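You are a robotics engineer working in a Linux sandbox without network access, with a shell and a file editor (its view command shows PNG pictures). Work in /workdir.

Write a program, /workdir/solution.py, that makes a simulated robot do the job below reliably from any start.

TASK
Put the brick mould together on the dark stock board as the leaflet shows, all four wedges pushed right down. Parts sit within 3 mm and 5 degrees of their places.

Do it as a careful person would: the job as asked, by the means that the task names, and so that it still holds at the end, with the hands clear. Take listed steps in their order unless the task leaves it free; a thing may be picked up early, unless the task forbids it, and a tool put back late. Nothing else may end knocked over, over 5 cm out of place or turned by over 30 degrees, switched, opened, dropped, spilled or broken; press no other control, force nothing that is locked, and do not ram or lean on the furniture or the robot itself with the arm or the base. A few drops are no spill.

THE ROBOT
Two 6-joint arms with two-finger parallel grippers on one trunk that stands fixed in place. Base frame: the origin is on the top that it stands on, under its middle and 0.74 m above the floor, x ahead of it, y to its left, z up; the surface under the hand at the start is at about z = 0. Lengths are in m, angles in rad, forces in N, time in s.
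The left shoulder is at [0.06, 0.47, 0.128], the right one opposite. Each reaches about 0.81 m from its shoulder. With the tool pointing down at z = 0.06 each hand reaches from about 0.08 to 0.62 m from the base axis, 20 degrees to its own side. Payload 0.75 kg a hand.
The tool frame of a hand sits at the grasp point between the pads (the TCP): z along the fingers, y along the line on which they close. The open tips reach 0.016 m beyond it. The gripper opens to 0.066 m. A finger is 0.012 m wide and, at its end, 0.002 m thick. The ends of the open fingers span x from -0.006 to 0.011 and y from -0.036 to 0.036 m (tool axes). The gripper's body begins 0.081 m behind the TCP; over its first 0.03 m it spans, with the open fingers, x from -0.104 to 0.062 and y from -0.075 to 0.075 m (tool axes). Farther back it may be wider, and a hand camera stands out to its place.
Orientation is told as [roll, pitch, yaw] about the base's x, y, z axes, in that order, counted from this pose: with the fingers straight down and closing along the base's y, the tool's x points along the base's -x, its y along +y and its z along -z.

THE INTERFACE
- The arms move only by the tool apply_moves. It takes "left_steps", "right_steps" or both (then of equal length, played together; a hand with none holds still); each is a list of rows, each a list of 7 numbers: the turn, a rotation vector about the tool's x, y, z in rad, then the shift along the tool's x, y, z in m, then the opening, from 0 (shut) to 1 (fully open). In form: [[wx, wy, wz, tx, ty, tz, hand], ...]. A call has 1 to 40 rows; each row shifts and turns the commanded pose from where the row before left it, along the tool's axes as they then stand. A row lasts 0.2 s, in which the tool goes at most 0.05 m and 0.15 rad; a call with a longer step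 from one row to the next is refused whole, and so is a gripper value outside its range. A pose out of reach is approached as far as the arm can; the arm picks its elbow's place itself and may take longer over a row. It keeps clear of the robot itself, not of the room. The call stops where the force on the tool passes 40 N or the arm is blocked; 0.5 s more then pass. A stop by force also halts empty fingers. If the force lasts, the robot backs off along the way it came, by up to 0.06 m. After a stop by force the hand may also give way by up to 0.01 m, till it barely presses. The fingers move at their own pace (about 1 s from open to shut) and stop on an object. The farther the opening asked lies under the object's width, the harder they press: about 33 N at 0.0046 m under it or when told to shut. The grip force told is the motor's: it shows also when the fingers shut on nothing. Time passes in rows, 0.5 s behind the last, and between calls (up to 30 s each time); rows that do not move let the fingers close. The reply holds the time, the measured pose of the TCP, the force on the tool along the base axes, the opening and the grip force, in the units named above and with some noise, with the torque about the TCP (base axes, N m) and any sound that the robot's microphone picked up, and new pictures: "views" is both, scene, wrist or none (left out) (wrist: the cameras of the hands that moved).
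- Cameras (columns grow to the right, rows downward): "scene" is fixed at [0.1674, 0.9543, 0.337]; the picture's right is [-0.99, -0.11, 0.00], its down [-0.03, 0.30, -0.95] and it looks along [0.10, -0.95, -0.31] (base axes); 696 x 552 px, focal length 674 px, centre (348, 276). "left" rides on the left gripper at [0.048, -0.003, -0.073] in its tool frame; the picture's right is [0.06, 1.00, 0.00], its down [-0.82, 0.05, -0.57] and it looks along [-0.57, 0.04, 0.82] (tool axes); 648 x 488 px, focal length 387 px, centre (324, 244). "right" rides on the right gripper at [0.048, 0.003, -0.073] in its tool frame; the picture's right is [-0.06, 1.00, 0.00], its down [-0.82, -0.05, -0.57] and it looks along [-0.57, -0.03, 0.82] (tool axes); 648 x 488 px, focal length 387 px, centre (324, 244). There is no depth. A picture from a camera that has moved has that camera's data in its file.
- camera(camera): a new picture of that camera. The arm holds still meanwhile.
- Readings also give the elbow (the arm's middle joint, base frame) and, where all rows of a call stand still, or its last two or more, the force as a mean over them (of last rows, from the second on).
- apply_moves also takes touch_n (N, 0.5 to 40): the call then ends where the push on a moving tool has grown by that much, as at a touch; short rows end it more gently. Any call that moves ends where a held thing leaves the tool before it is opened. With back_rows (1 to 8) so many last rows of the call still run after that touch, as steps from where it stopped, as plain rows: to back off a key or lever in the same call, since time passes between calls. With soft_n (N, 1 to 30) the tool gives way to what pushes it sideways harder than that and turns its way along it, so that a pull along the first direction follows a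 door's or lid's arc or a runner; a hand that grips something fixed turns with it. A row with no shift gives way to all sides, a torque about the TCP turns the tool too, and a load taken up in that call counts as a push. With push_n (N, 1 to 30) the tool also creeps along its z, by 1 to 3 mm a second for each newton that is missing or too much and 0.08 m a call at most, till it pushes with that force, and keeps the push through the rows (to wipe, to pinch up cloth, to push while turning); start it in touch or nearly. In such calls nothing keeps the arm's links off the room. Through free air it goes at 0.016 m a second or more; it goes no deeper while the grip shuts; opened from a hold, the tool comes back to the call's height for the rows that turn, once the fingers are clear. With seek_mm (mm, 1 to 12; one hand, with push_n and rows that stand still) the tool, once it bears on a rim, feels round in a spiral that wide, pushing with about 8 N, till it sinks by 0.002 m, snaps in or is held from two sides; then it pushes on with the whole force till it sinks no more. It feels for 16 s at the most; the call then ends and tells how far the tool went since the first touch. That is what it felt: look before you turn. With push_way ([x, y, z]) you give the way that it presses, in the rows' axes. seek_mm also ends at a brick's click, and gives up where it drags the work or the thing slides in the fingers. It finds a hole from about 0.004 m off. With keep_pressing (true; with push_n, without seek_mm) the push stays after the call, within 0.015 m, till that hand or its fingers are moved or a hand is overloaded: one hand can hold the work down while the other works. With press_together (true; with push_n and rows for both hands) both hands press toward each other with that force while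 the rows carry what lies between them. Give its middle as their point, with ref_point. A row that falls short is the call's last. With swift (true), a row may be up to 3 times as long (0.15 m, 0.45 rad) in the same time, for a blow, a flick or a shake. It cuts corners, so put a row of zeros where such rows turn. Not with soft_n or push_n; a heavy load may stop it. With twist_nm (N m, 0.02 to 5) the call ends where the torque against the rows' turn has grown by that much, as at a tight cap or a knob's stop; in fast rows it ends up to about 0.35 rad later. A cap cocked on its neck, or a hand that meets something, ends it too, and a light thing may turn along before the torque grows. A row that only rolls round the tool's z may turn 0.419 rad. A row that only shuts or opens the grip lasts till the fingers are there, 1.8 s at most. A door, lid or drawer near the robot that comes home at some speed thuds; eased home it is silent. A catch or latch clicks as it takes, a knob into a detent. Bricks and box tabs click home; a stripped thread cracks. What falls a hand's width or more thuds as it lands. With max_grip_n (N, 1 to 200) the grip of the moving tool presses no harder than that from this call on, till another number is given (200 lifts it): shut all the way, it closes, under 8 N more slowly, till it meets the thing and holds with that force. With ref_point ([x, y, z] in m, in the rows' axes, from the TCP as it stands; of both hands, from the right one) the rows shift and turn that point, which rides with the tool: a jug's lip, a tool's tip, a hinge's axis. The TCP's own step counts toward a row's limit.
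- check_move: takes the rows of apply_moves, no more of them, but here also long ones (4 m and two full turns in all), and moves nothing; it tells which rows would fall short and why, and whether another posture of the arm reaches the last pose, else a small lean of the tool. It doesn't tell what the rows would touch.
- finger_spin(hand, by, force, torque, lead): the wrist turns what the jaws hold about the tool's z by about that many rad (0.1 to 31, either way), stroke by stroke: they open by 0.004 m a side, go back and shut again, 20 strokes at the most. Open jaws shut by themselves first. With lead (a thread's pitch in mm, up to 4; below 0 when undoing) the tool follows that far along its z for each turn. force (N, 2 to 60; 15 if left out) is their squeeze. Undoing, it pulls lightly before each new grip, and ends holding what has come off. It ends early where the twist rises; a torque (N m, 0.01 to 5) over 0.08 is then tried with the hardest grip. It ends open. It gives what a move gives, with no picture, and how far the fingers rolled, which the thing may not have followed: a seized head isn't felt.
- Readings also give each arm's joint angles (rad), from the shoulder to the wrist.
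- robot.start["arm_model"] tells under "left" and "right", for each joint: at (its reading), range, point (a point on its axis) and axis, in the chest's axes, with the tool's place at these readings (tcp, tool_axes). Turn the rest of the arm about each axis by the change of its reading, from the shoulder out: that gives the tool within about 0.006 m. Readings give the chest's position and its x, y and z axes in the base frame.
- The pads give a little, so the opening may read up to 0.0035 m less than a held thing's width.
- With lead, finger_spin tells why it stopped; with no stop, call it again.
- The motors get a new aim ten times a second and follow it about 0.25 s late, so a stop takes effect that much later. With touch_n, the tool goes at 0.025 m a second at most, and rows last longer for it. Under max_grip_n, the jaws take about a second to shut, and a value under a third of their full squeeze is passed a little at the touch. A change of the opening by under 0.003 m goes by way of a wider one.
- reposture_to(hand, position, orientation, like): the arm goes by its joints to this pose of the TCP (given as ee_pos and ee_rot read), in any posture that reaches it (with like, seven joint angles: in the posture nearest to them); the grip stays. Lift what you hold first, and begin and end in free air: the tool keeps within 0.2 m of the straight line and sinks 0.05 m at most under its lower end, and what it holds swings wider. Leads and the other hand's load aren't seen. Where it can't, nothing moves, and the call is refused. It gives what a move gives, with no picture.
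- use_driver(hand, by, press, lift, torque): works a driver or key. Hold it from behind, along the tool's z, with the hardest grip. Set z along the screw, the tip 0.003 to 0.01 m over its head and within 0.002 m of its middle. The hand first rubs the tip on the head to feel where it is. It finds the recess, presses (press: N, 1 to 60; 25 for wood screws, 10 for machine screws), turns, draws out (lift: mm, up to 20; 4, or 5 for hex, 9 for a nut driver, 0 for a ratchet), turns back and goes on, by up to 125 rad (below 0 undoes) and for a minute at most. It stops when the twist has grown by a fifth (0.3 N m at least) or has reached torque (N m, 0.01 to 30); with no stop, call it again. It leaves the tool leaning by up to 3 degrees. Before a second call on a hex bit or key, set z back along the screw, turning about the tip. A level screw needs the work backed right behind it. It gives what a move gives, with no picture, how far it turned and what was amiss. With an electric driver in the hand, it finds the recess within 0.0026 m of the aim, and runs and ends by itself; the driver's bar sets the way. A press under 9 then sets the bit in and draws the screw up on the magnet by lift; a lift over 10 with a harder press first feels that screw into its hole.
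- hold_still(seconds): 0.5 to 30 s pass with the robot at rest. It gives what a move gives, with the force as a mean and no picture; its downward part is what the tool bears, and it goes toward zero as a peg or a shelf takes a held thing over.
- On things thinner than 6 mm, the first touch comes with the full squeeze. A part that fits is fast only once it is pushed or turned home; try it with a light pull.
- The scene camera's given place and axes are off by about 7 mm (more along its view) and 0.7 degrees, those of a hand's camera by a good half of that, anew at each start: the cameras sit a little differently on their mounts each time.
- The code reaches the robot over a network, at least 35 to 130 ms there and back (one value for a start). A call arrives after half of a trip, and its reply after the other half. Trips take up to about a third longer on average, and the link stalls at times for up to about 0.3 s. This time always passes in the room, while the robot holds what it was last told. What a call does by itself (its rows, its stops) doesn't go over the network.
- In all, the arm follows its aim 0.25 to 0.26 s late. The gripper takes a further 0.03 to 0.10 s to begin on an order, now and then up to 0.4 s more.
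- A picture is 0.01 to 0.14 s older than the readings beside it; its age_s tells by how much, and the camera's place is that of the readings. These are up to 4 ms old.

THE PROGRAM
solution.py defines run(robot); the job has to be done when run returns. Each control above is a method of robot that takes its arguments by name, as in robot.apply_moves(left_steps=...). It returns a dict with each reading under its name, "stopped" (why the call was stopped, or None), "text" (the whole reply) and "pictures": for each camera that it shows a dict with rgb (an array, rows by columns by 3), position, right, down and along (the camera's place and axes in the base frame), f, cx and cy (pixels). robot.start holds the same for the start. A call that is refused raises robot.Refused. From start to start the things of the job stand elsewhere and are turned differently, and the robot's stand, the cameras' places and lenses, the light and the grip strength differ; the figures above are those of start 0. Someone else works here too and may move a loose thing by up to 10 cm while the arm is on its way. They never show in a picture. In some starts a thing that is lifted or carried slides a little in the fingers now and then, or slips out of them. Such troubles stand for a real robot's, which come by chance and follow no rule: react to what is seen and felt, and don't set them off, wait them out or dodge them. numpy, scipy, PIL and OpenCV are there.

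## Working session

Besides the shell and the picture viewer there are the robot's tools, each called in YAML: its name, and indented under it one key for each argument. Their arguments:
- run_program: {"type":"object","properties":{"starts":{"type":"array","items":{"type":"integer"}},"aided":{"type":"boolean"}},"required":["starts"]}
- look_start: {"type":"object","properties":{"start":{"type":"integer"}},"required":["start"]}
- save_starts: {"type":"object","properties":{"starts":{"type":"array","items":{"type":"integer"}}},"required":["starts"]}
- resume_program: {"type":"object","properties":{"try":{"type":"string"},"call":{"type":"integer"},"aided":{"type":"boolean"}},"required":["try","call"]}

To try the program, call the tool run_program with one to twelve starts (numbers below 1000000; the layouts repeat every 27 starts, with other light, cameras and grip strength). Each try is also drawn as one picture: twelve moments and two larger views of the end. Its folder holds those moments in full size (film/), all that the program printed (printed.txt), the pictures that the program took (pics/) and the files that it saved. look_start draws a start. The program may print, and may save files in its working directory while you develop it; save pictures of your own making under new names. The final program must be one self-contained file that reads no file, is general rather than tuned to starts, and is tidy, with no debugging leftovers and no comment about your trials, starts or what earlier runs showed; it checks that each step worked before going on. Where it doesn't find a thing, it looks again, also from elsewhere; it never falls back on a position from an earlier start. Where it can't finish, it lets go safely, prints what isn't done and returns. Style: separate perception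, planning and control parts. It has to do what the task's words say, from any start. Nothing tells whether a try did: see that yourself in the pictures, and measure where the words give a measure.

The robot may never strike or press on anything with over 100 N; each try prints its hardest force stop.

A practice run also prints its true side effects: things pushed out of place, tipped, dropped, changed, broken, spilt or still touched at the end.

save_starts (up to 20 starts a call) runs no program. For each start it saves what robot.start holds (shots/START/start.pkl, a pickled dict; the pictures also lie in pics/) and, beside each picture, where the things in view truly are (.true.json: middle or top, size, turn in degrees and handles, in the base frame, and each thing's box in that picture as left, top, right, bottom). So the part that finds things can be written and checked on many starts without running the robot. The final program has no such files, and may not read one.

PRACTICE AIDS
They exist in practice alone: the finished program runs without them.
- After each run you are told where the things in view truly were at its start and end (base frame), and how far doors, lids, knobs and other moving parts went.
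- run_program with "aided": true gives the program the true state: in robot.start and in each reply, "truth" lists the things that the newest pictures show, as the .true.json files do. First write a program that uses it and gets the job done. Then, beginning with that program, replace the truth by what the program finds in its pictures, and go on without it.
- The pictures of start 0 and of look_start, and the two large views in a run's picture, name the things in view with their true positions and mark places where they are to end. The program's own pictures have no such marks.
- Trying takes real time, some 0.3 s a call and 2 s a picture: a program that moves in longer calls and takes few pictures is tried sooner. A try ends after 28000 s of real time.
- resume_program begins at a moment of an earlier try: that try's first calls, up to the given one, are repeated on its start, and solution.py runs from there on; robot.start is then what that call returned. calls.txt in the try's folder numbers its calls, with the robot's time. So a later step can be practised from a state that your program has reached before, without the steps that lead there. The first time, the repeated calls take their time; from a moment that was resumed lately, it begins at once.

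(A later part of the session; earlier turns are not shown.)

View /workdir/out/a.png

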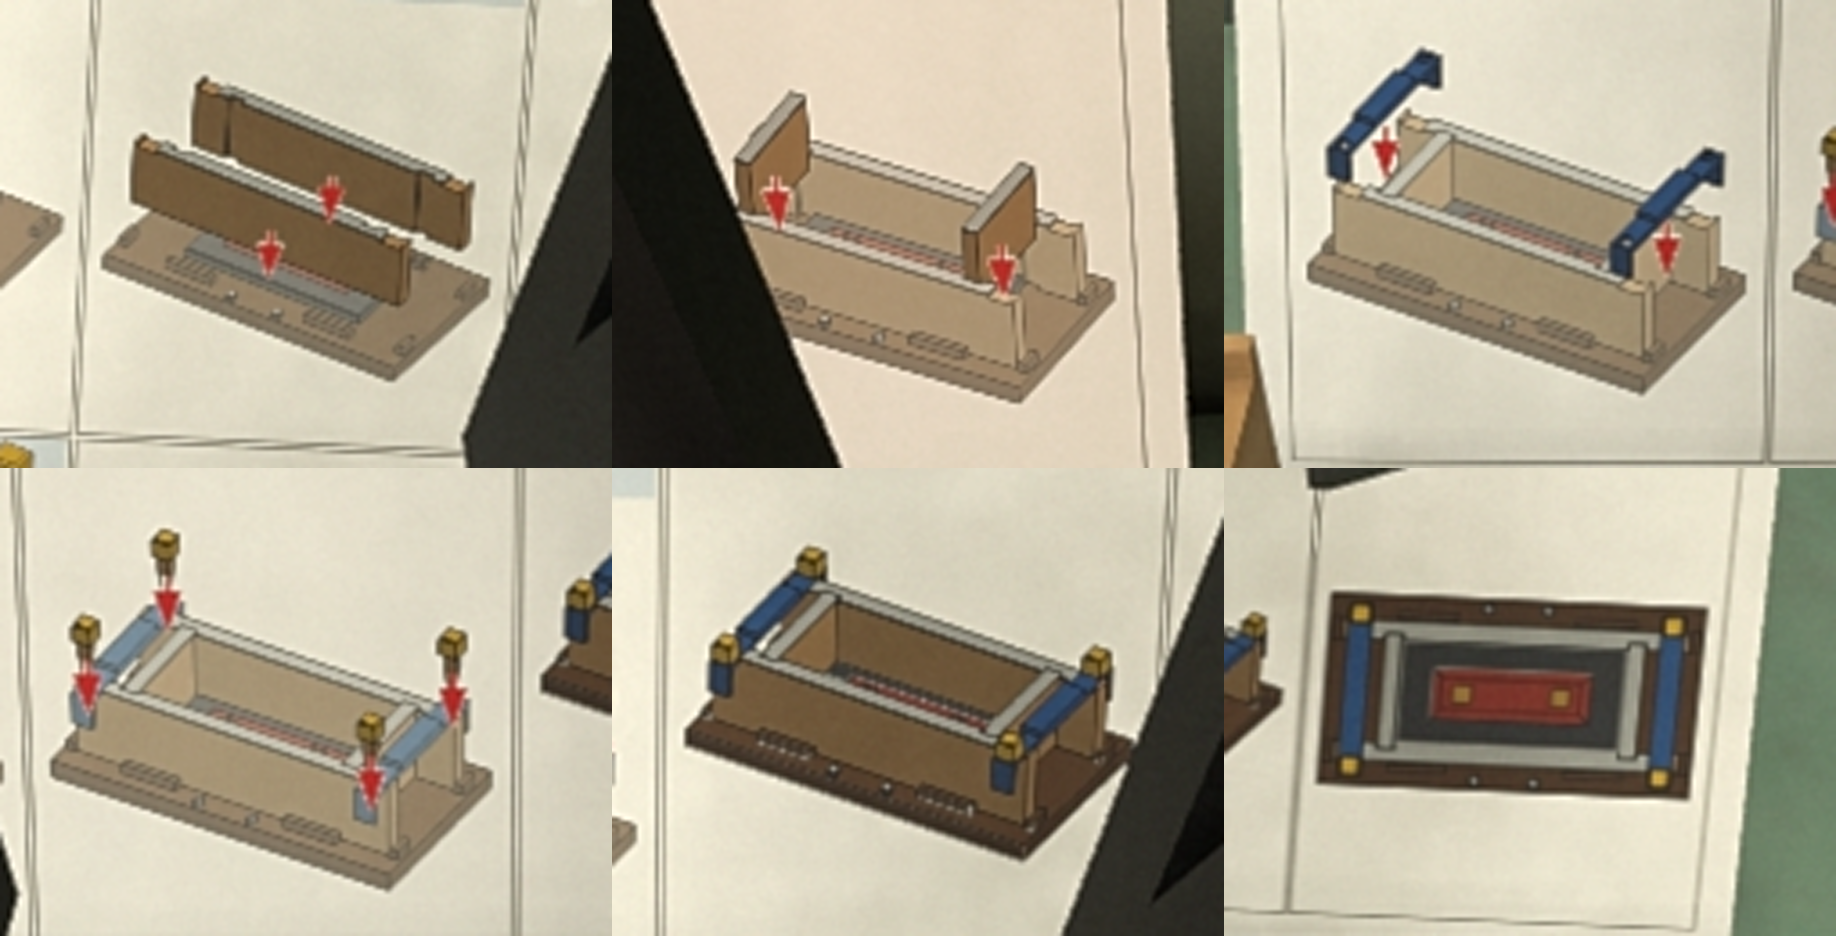

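```bash
cd /workdir; mkdir -p dev; cat > dev/kin.py <<'E'
import numpy as np
from scipy.spatial.transform import Rotation as Rot
DOWN=np.diag([-1.,1,-1])
def rv(w): return Rot.from_rotvec(w).as_matrix()
def lg(R): return Rot.from_matrix(R).as_rotvec()
def T(R=None,p=None):
    M=np.eye(4)
    if R is not None: M[:3,:3]=R
    if p is not None: M[:3,3]=p
    return M
def inv(M): return T(M[:3,:3].T,-M[:3,:3].T@M[:3,3])
def rpy(a): return Rot.from_euler('xyz',a).as_matrix()@DOWN
def read_pose(r,h): return T(rpy(r[h+'_ee_rot']),r[h+'_ee_pos'])
def cam_pose(p):
    U,_,V=np.linalg.svd(np.array([p['right'],p['down'],p['along']]).T)
    return T(U@V,p['position'])
J6=[0,1,3,4,5,6]
def rod(a,t):
    K=np.array([[0,-a[2],a[1]],[a[2],0,-a[0]],[-a[1],a[0],0]])
    return np.eye(3)+np.sin(t)*K+(1-np.cos(t))*K@K
class Kin:
    def __init__(s,start,h):
        m=start['arm_model'][h]; c=np.array([0,0,.128])
        s.q0=np.array(m['at'])[J6]; s.lim=np.array(m['range'])[J6]
        s.pt=np.array(m['point'])[J6]+c; s.ax=np.array(m['axis'])[J6]; s.ax/=np.linalg.norm(s.ax,axis=1)[:,None]
        U,_,V=np.linalg.svd(np.array(m['tool_axes']).T)
        s.M=T(U@V,np.array(m['tcp'])+c)
    def fk(s,q,jac=False):
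        G=np.eye(4); A=[];P=[]
        for i in range(6):
            A.append(G[:3,:3]@s.ax[i]); P.append(G[:3,:3]@s.pt[i]+G[:3,3])
            R=rod(s.ax[i],q[i]-s.q0[i]); G=G@T(R,s.pt[i]-R@s.pt[i])
        G=G@s.M
        if not jac: return G
        A=np.array(A);P=np.array(P)
        return G,np.vstack([np.cross(A,G[:3,3]-P).T,A.T]),A,P
    def ik(s,M,q):
        q=np.array(q,float)
        for i in range(60):
            G,J,_,_=s.fk(q,True)
            e=np.r_[M[:3,3]-G[:3,3],lg(M[:3,:3]@G[:3,:3].T)]
            if np.abs(e).max()<1e-6: return q
            d=np.linalg.solve(J.T@J+1e-5*np.eye(6),J.T@e)
            q=np.clip(q+d*min(1,.4/np.abs(d).max()),s.lim[:,0]+.02,s.lim[:,1]-.02)
        return None
def joints(r,h): return np.array(r[h+'_joint angles'])[J6]
E
cat > dev/rig.py <<'E'
import pickle, numpy as np
from kin import *
class Rig:
    def __init__(s,robot):
        s.robot=robot; s.r=robot.start; s.log=[]
        s.kin={h:Kin(robot.start,h) for h in ('left','right')}
        s.cmd={h:read_pose(s.r,h) for h in s.kin}
        s.g={h:1. for h in s.kin}
        s.log.append(('start',None,robot.start))
    def rows(s,h,M,v=.025,wv=.1,n=None):
        C=s.cmd[h]; w=lg(C[:3,:3].T@M[:3,:3]); d=M[:3,3]-C[:3,3]
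        n=n or int(max(1,np.ceil(max(np.linalg.norm(d)/v,np.linalg.norm(w)/wv))))
        rows=[];Rc=C[:3,:3]
        for i in range(n):
            rows.append([float(x) for x in np.r_[w/n,Rc.T@d/n,s.g[h]]]); Rc=Rc@rv(w/n)
        return rows
    def go(s,h,M,views='none',v=.025,wv=.1,n=None,still=1,tag='',**k):
        if s.kin[h].ik(M,joints(s.r,h)) is None:
            print('unreachable',tag,M[:3,3]); return None
        rows=s.rows(h,M,v,wv,n)+[[0.]*6+[s.g[h]]]*still
        while rows:
            s.r=s.robot.apply_moves(**{h+'_steps':rows[:40]},views=views if len(rows)<=40 else 'none',**k); rows=rows[40:]
        s.cmd[h]=M.copy(); s.log.append((tag,(h,M.copy(),s.g[h]),s.r))
        if s.r['stopped']: print('stopped',tag,s.r['stopped'])
        return s.r
    def save(s): pickle.dump(s.log,open('log.pkl','wb'))
E
cat > solution.py <<'E'
import sys; sys.path.insert(0,'/workdir/dev')
from rig import *
def run(robot):
    R=Rig(robot)
    def aim(h,tgt,dist,yaw,lean,tag,up=.12):
        # camera looks at tgt; lean = angle of the view from the vertical
        Rt=rpy([0,0.607-lean,yaw])
        c=np.array([.048,0,-.073]); a=np.array([-.57,0,.82]); a=rv([0,.16,0]).T@a*0+a
        b=rv([0,.2,0])@a
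        p=np.array(tgt)-Rt@(c+dist*b)
        M=T(Rt,p)
        print(tag,p.round(3))
        if p[2]<up: print('low'); return
        r=R.go(h,M,'wrist',tag=tag)
    R.go('right',T(rpy([0,0,0]),[.3,-.4,.22]))
    for yaw,lean in [(0,.6),(0,.2),(-.8,.6),(-1.57,.6),(-1.57,.2),(-2.3,.6)]:
        aim('left',[.38,.08,.02],.30,yaw,lean,'board')
    for t in ([.38,.2,.02],[.45,.2,.02],[.32,.2,.02],[.32,.1,.02]):
        for yaw,lean in [(-1.57,.5),(0,.5)]:
            aim('left',t,.2,yaw,lean,'boardc',.11)
    for yaw,lean in [(0,.6),(-1.57,.6),(1.0,.8),(1.57,.6)]:
        aim('left',[.235,.29,.07],.16,yaw,lean,'sidetip',.11)
    for yaw,lean in [(0,.6),(-1.3,.7),(1.2,.7)]:
        aim('left',[.313,.521,.03],.2,yaw,lean,'yoke',.1)
    for yaw,lean in [(-1.57,.9),(-.8,.9),(0,.9)]:
        aim('left',[.357,.347,.03],.17,yaw,lean,'wedge',.1)
    R.go('left',T(rpy([0,0,0]),[.3,.4,.22]))
    for yaw,lean in [(0,.5),(.8,.5),(1.57,.5),(1.57,.2),(2.3,.5)]:
        aim('right',[.235,.0,.02],.22,yaw,lean,'frog',.11)
    for yaw,lean in [(1.57,.6),(.8,.6),(0,.6)]:
        aim('right',[.36,-.0,.02],.26,yaw,lean,'board',.11)
    for yaw,lean in [(0,.6),(1.57,.7),(-1.2,.7)]:
        aim('right',[.19,-.22,.06],.2,yaw,lean,'end',.11)
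    R.save()
E
```

```text
(no output)
```

run_program:
  starts: [4]

```text
start 4: the program ran to its end; ended at 116 s after 34 calls; force stops 0; side effects: none; picture: runs/005_start4/film.png
truly, at the start (base frame, m): frog block middle [0.235, 0.007, 0.01], turned 102.0 degrees; mould side middle [0.378, 0.292, 0.041], turned 2.0 degrees; mould end middle [0.211, 0.378, 0.041], turned -118.0 degrees; steel yoke middle [0.313, 0.521, 0.022], turned -15.0 degrees; wedge middle [0.563, 0.365, 0.031], turned -2.0 degrees; wedge middle [0.357, 0.347, 0.031], turned 172.0 degrees; mould side middle [0.395, -0.171, 0.041], turned 178.0 degrees; mould end middle [0.182, -0.232, 0.041], turned -100.0 degrees; steel yoke middle [0.337, -0.401, 0.022], turned 62.0 degrees; wedge middle [0.386, -0.274, 0.031], turned -66.0 degrees; wedge middle [0.553, -0.256, 0.031], turned -70.0 degrees; wedge holder middle [0.46, -0.255, 0.024], turned -90.0 degrees; wedge holder middle [0.46, 0.395, 0.024], turned -90.0 degrees; leaflet middle [0.688, 0.099, 0.133], turned -91.0 degrees
truly, at the end (base frame, m): frog block middle [0.235, 0.007, 0.01], turned 102.0 degrees; mould side middle [0.378, 0.292, 0.041], turned 2.0 degrees; mould end middle [0.211, 0.378, 0.041], turned -118.0 degrees; steel yoke middle [0.313, 0.521, 0.022], turned -15.0 degrees; wedge middle [0.563, 0.365, 0.031], turned -2.0 degrees; wedge middle [0.357, 0.347, 0.031], turned 172.0 degrees; mould side middle [0.395, -0.171, 0.041], turned 178.0 degrees; mould end middle [0.182, -0.232, 0.041], turned -100.0 degrees; steel yoke middle [0.337, -0.401, 0.022], turned 62.0 degrees; wedge middle [0.386, -0.274, 0.031], turned -66.0 degrees; wedge middle [0.553, -0.256, 0.031],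 turned -70.0 degrees; wedge holder middle [0.46, 0.395, 0.024], turned -90.0 degrees; wedge holder middle [0.46, -0.255, 0.024], turned -90.0 degrees
board [0.311 0.08  0.223]
board [0.395 0.08  0.234]
unreachable board [0.3950483  0.08       0.23355679]
board [0.332 0.13  0.223]
board [0.38  0.149 0.223]
board [0.38  0.065 0.234]
unreachable board [0.38001198 0.0649517  0.23355679]
board [0.426 0.132 0.223]
boardc [0.38  0.219 0.133]
boardc [0.361 0.2   0.133]
boardc [0.45  0.219 0.133]
boardc [0.431 0.2   0.133]
boardc [0.32  0.219 0.133]
boardc [0.301 0.2   0.133]
boardc [0.32  0.119 0.133]
boardc [0.301 0.1   0.133]
sidetip [0.22  0.29  0.144]
sidetip [0.235 0.305 0.144]
sidetip [0.219 0.265 0.139]
sidetip [0.235 0.275 0.144]
yoke [0.283 0.521 0.141]
yoke [0.302 0.561 0.137]
yoke [0.298 0.483 0.137]
wedge [0.357 0.389 0.104]
wedge [0.327 0.377 0.104]
wedge [0.315 0.347 0.104]
frog [0.21  0.    0.152]
frog [ 0.218 -0.018  0.152]
frog [ 0.235 -0.025  0.152]
frog [0.235 0.015 0.154]
unreachable frog [0.23501201 0.01508382 0.15366487]
frog [ 0.252 -0.019  0.152]
board [ 0.36  -0.054  0.186]
board [ 0.323 -0.039  0.186]
board [ 0.306 -0.     0.186]
end [ 0.16  -0.22   0.171]
end [ 0.19  -0.261  0.167]
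end [ 0.175 -0.182  0.167]
```

```bash
cd /workdir; cat > tools/mont.py <<'E'
import sys,pickle,cv2,numpy as np
log=pickle.load(open(sys.argv[1]+'/log.pkl','rb'))
idx=[int(x) for x in sys.argv[2].split(',')]
ims=[]
for i in idx:
    tag,c,r=log[i]
    for k,p in r['pictures'].items():
        if k=='scene': continue
        im=p['rgb'][:,:,::-1].copy()
        cv2.putText(im,f'{i} {tag}',(5,480),0,.6,(255,255,255),1)
        ims.append(im)
while len(ims)%3: ims.append(ims[0]*0)
cv2.imwrite('out/a.png',np.vstack([np.hstack(ims[i:i+3]) for i in range(0,len(ims),3)]))
E
python3 -c "
import pickle
for i,(t,c,r) in enumerate(pickle.load(open('runs/005_start4/log.pkl','rb'))): print(i,t,list(r.get('pictures',{})),end='; ')
"; python3 tools/mont.py runs/005_start4 2,3,4,5,6,7,8,10,12
```

```text
0 start ['scene', 'right', 'left']; 1  []; 2 board ['left']; 3 board ['left']; 4 board ['left']; 5 board ['left']; 6 boardc ['left']; 7 boardc ['left']; 8 boardc ['left']; 9 boardc ['left']; 10 boardc ['left']; 11 boardc ['left']; 12 boardc ['left']; 13 boardc ['left']; 14 sidetip ['left']; 15 sidetip ['left']; 16 sidetip ['left']; 17 sidetip ['left']; 18 yoke ['left']; 19 yoke ['left']; 20 yoke ['left']; 21 wedge ['left']; 22 wedge ['left']; 23 wedge ['left']; 24  []; 25 frog ['right']; 26 frog ['right']; 27 frog ['right']; 28 frog ['right']; 29 board ['right']; 30 board ['right']; 31 board ['right']; 32 end ['right']; 33 end ['right']; 34 end ['right']; 
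```

View /workdir/out/a.png

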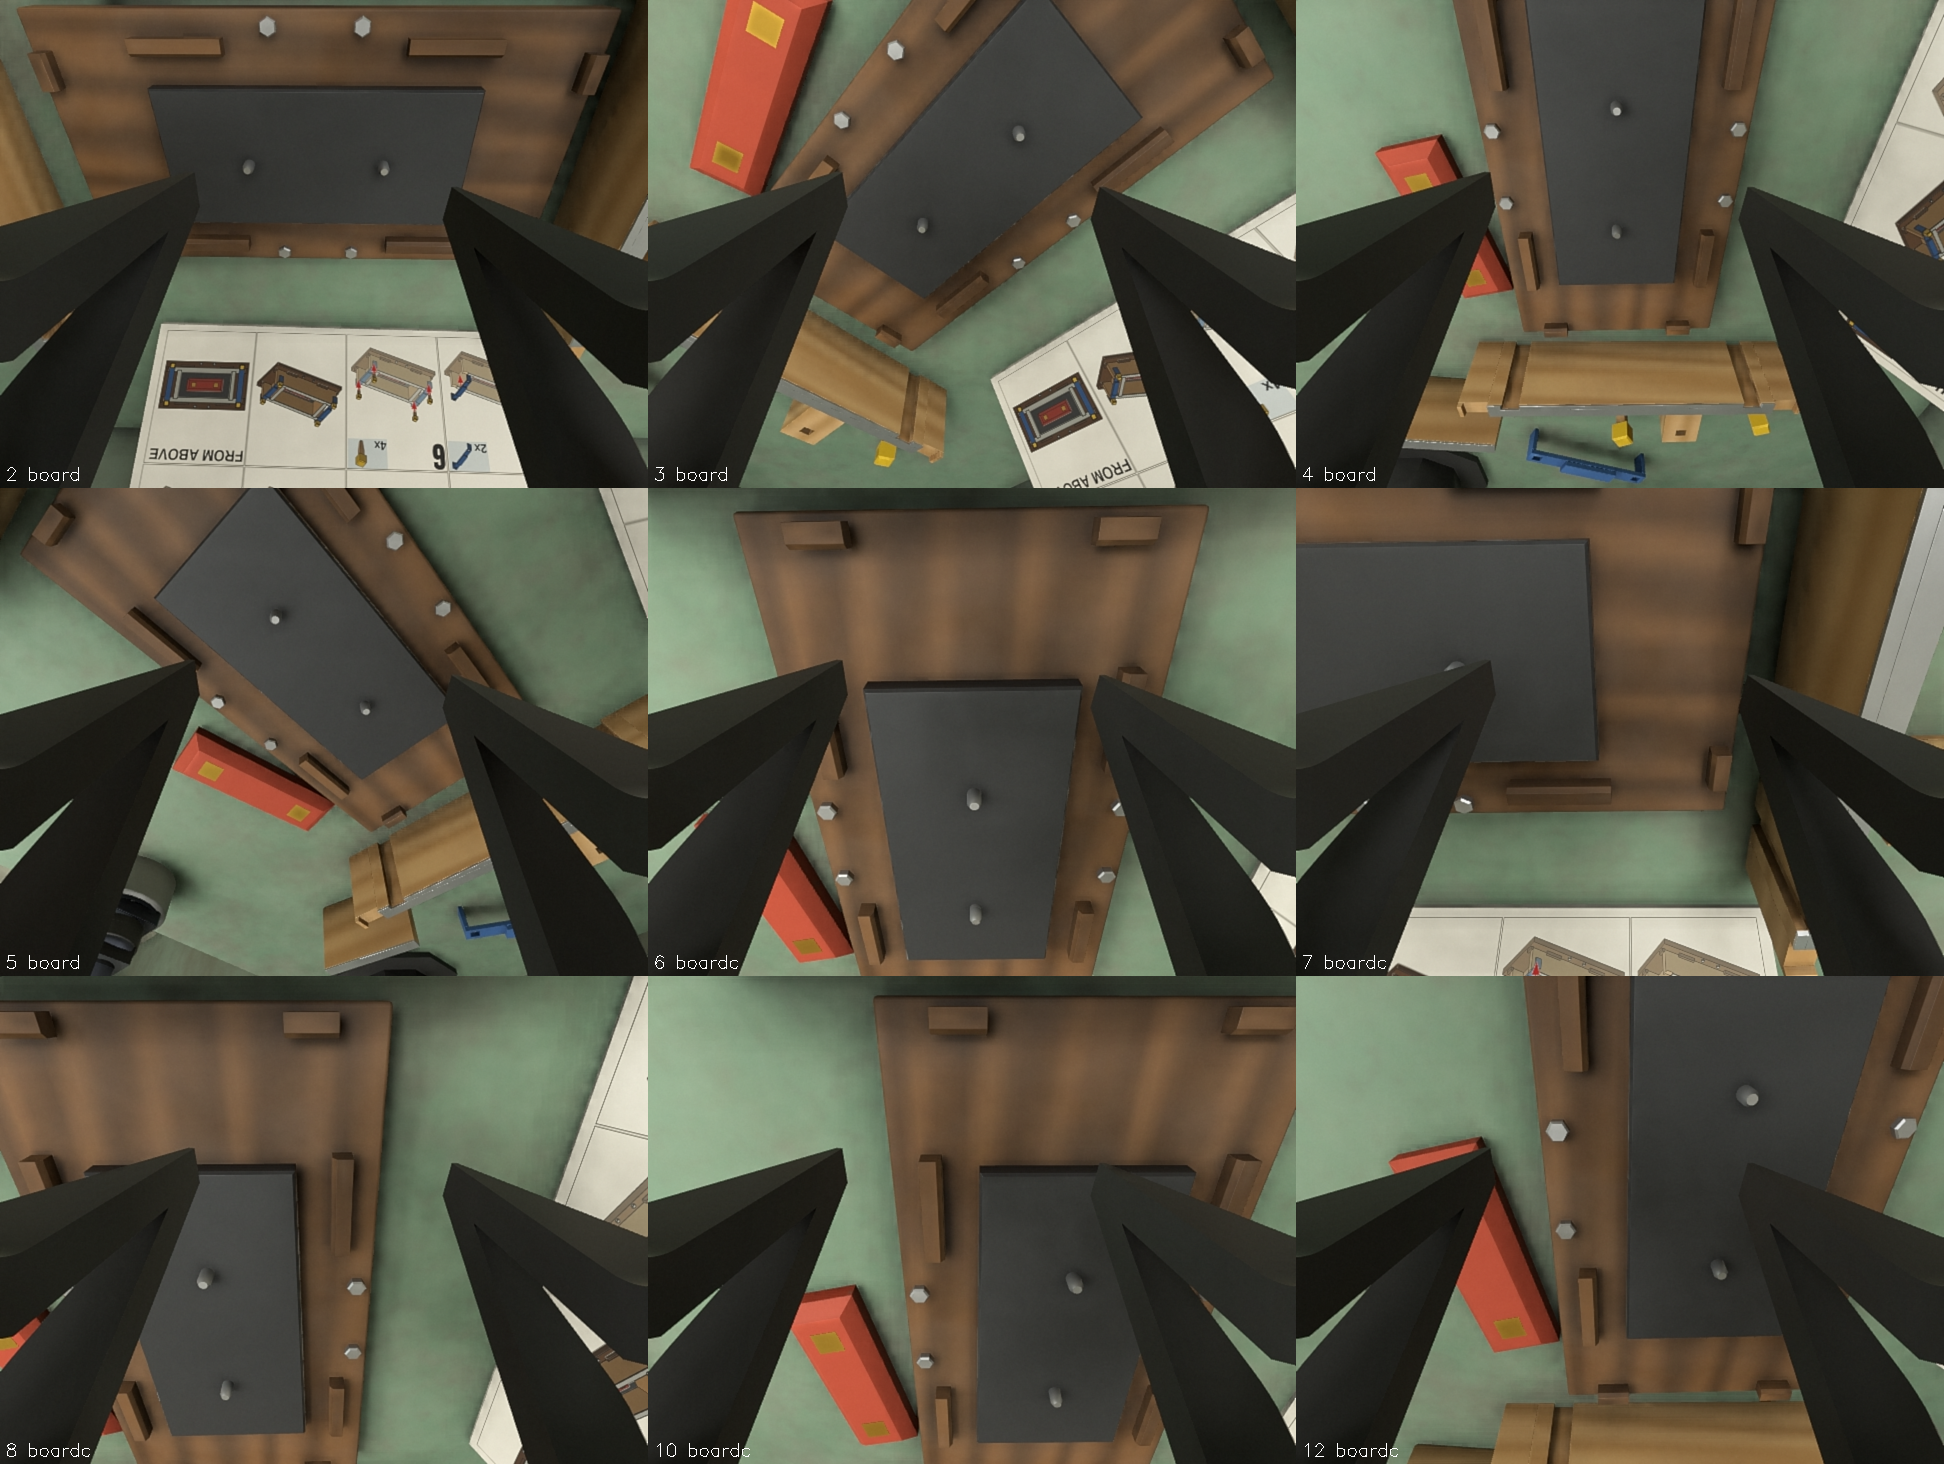

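```bash
cd /workdir; python3 tools/mont.py runs/005_start4 14,15,16,17,18,19,20,21,22
```

```text
(no output)
```

View /workdir/out/a.png

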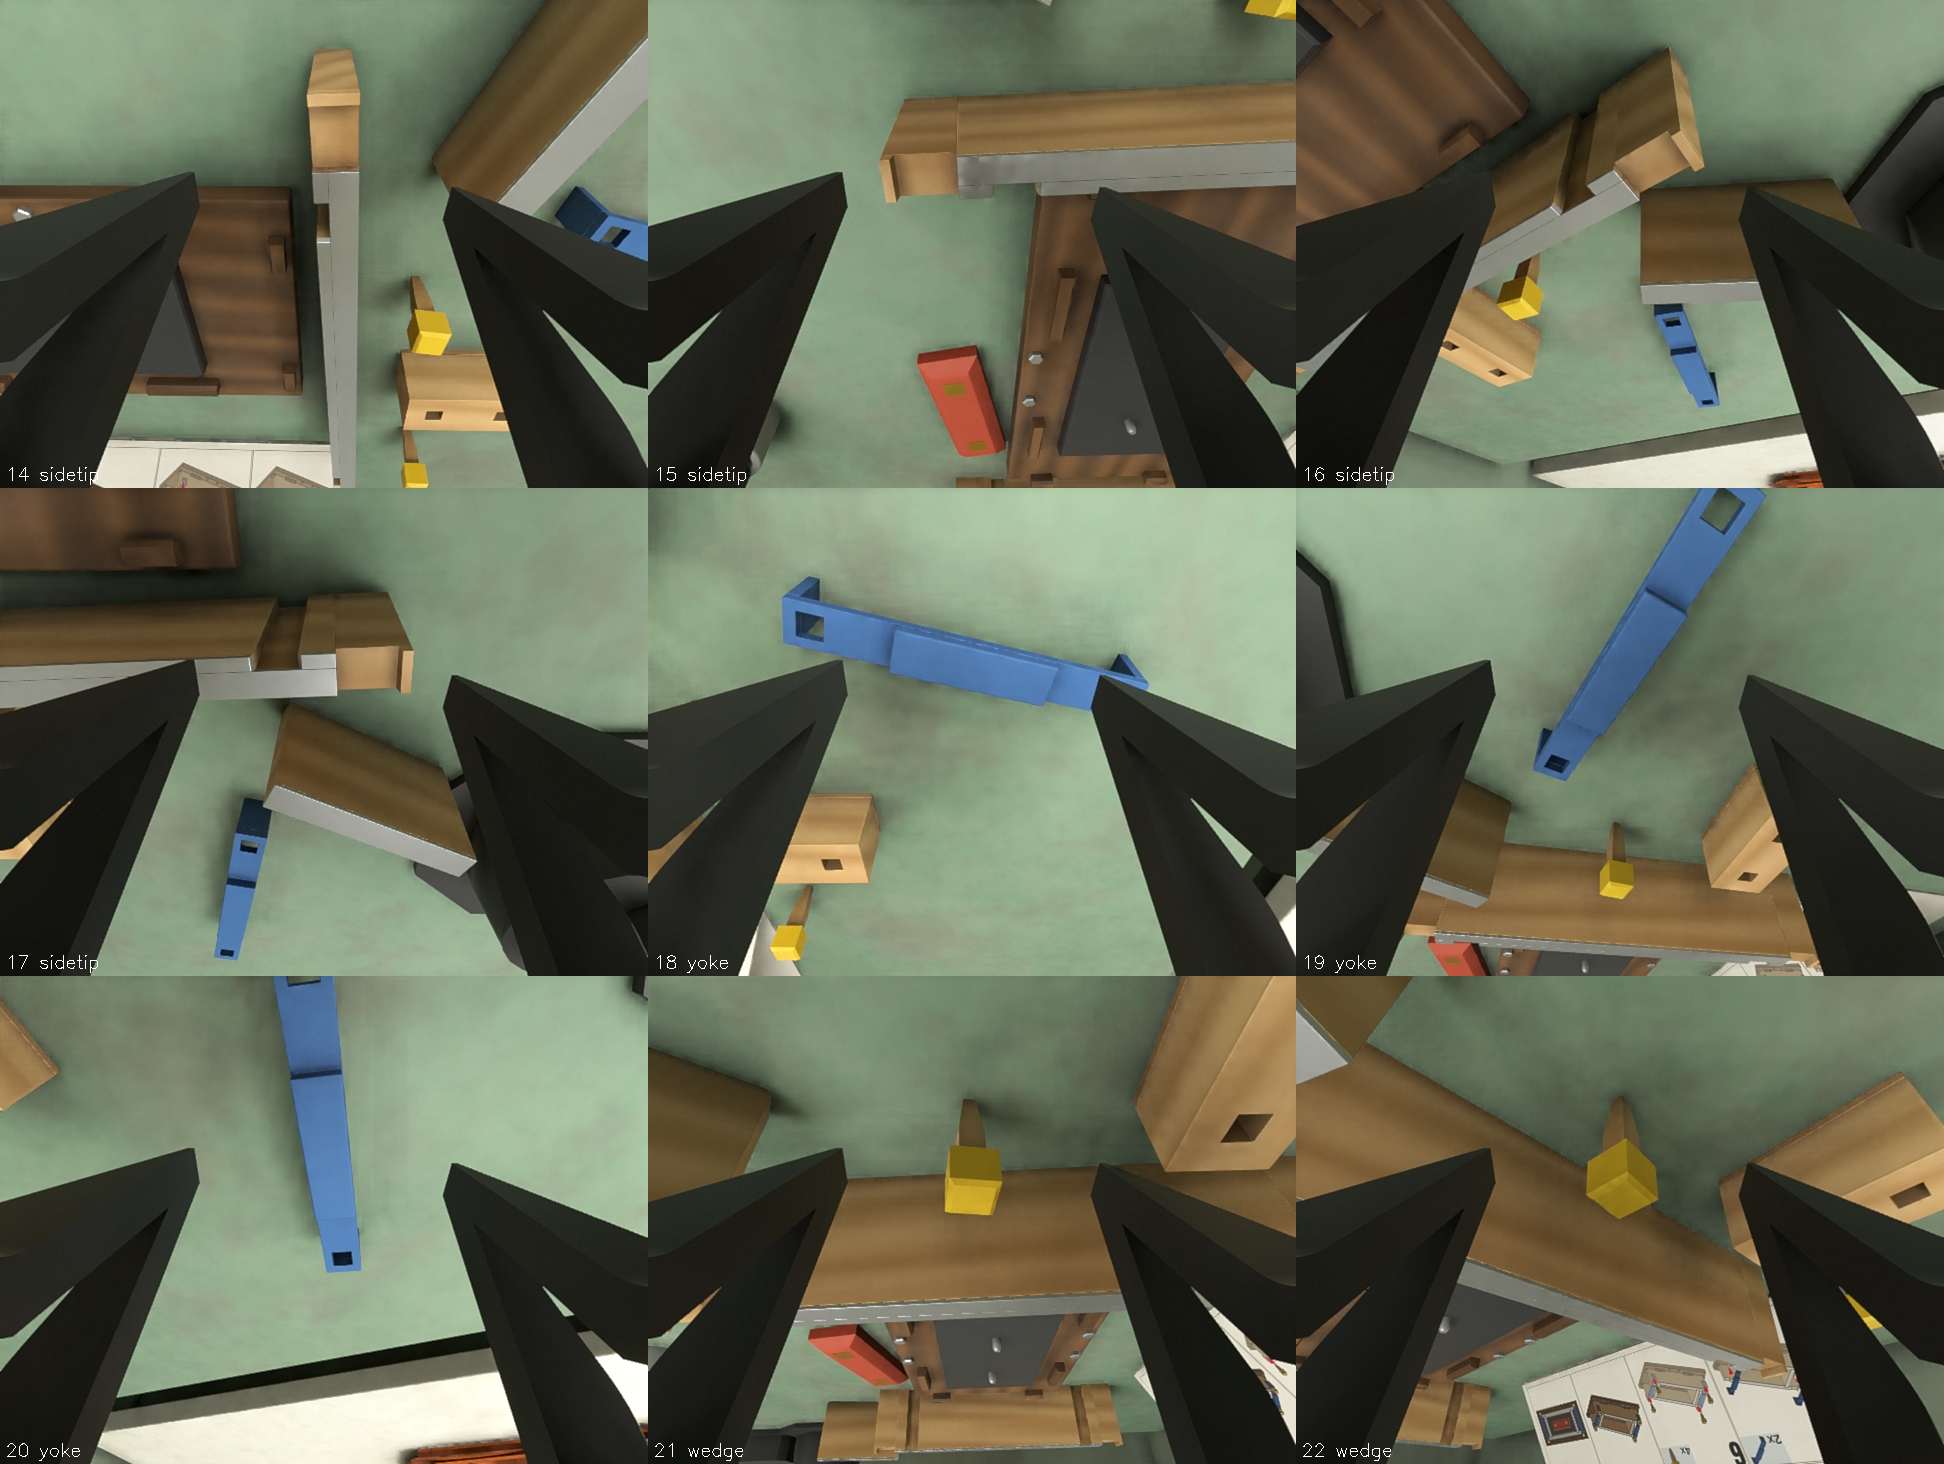

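```bash
cd /workdir; cat > tools/crop.py <<'E'
import sys,pickle,cv2,numpy as np
# crop.py run  i:x:y:w:h ...   (scale fixed by first arg)
log=pickle.load(open(sys.argv[1]+'/log.pkl','rb'))
sc=float(sys.argv[2]); ncol=int(sys.argv[3]); ims=[]
for a in sys.argv[4:]:
    i,x,y,w,h=map(int,a.split(':'))
    p=[p for k,p in log[i][2]['pictures'].items() if k!='scene'][0]
    im=p['rgb'][y:y+h,x:x+w,::-1].astype(float); im=np.clip(im*240/np.percentile(im,99.5),0,255).astype(np.uint8)
    im=cv2.resize(im,None,fx=sc,fy=sc,interpolation=cv2.INTER_CUBIC)
    for u in range(-(-x//20)*20,x+w,20):
        X=int((u-x+.5)*sc); cv2.line(im,(X,0),(X,6),(255,255,255)); cv2.putText(im,str(u),(X-12,18),0,.4,(255,255,255))
    for v in range(-(-y//20)*20,y+h,20):
        Y=int((v-y+.5)*sc); cv2.line(im,(0,Y),(6,Y),(255,255,255)); cv2.putText(im,str(v),(8,Y+4),0,.4,(255,255,255))
    ims.append(im)
while len(ims)%ncol: ims.append(ims[0]*0)
cv2.imwrite('out/a.png',np.vstack([np.hstack(ims[i:i+ncol]) for i in range(0,len(ims),ncol)]))
E
python3 tools/crop.py runs/005_start4 3.5 3 17:240:90:180:130 15:220:85:180:130 16:240:90:180:130 6:410:10:180:130 10:240:160:180:130 12:370:60:180:130 21:230:115:180:130 18:120:70:180:130 25:230:60:180:130
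```

```text
(no output)
```

View /workdir/out/a.png

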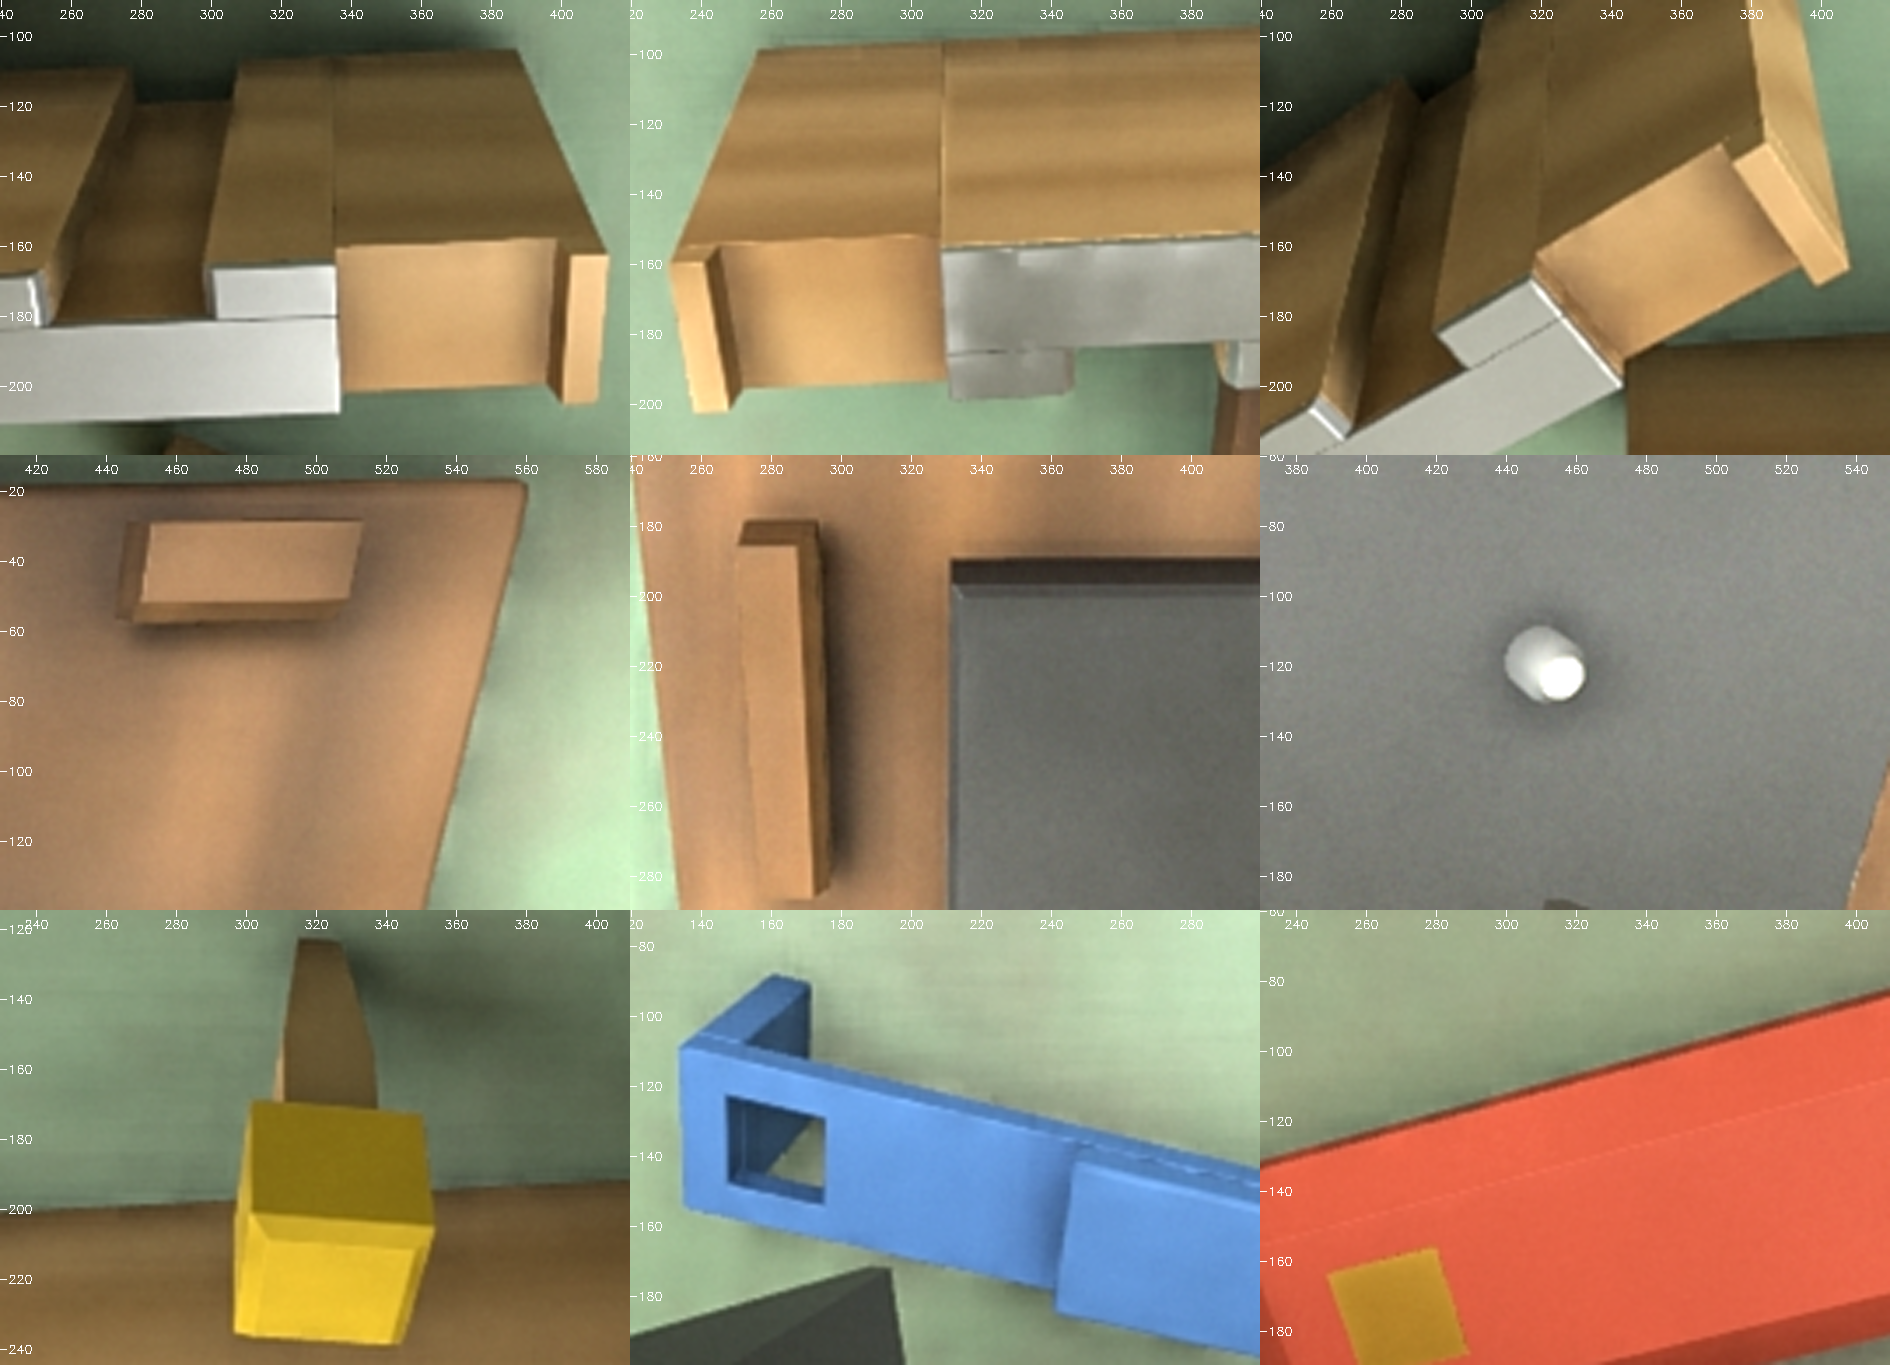

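```bash
cd /workdir; cat > tools/rect.py <<'E'
import sys,pickle,cv2,numpy as np
sys.path.insert(0,'dev')
from kin import *
def rect(p,z,x0,x1,y0,y1,res=.0005):
    X,Y=np.meshgrid(np.arange(x1,x0,-res),np.arange(y1,y0,-res),indexing='ij')
    C=inv(cam_pose(p)); P=np.stack([X,Y,X*0+z],-1)@C[:3,:3].T+C[:3,3]
    im=cv2.remap(p['rgb'][:,:,::-1],(P[...,0]/P[...,2]*p['f']+p['cx']).astype('f'),(P[...,1]/P[...,2]*p['f']+p['cy']).astype('f'),cv2.INTER_CUBIC)
    for x in np.arange(x0,x1,.02): v=int((x1-x)/res); cv2.line(im,(0,v),(8,v),(255,255,255)); cv2.putText(im,'%d'%round(x*1000),(10,v+4),0,.35,(255,255,255))
    for y in np.arange(y0,y1,.02): u=int((y1-y)/res); cv2.line(im,(u,0),(u,8),(255,255,255)); cv2.putText(im,'%d'%round(y*1000),(u-10,20),0,.35,(255,255,255))
    return im
log=pickle.load(open('runs/005_start4/log.pkl','rb'))
a=rect(log[0][2]['pictures']['scene'],.02,.18,.56,-.2,.32,.0006)
b=rect(log[2][2]['pictures']['left'],.02,.18,.56,-.2,.32,.0006)
cv2.imwrite('out/a.png',np.hstack([a,b]))
E
python3 tools/rect.py
```

```text
(no output)
```

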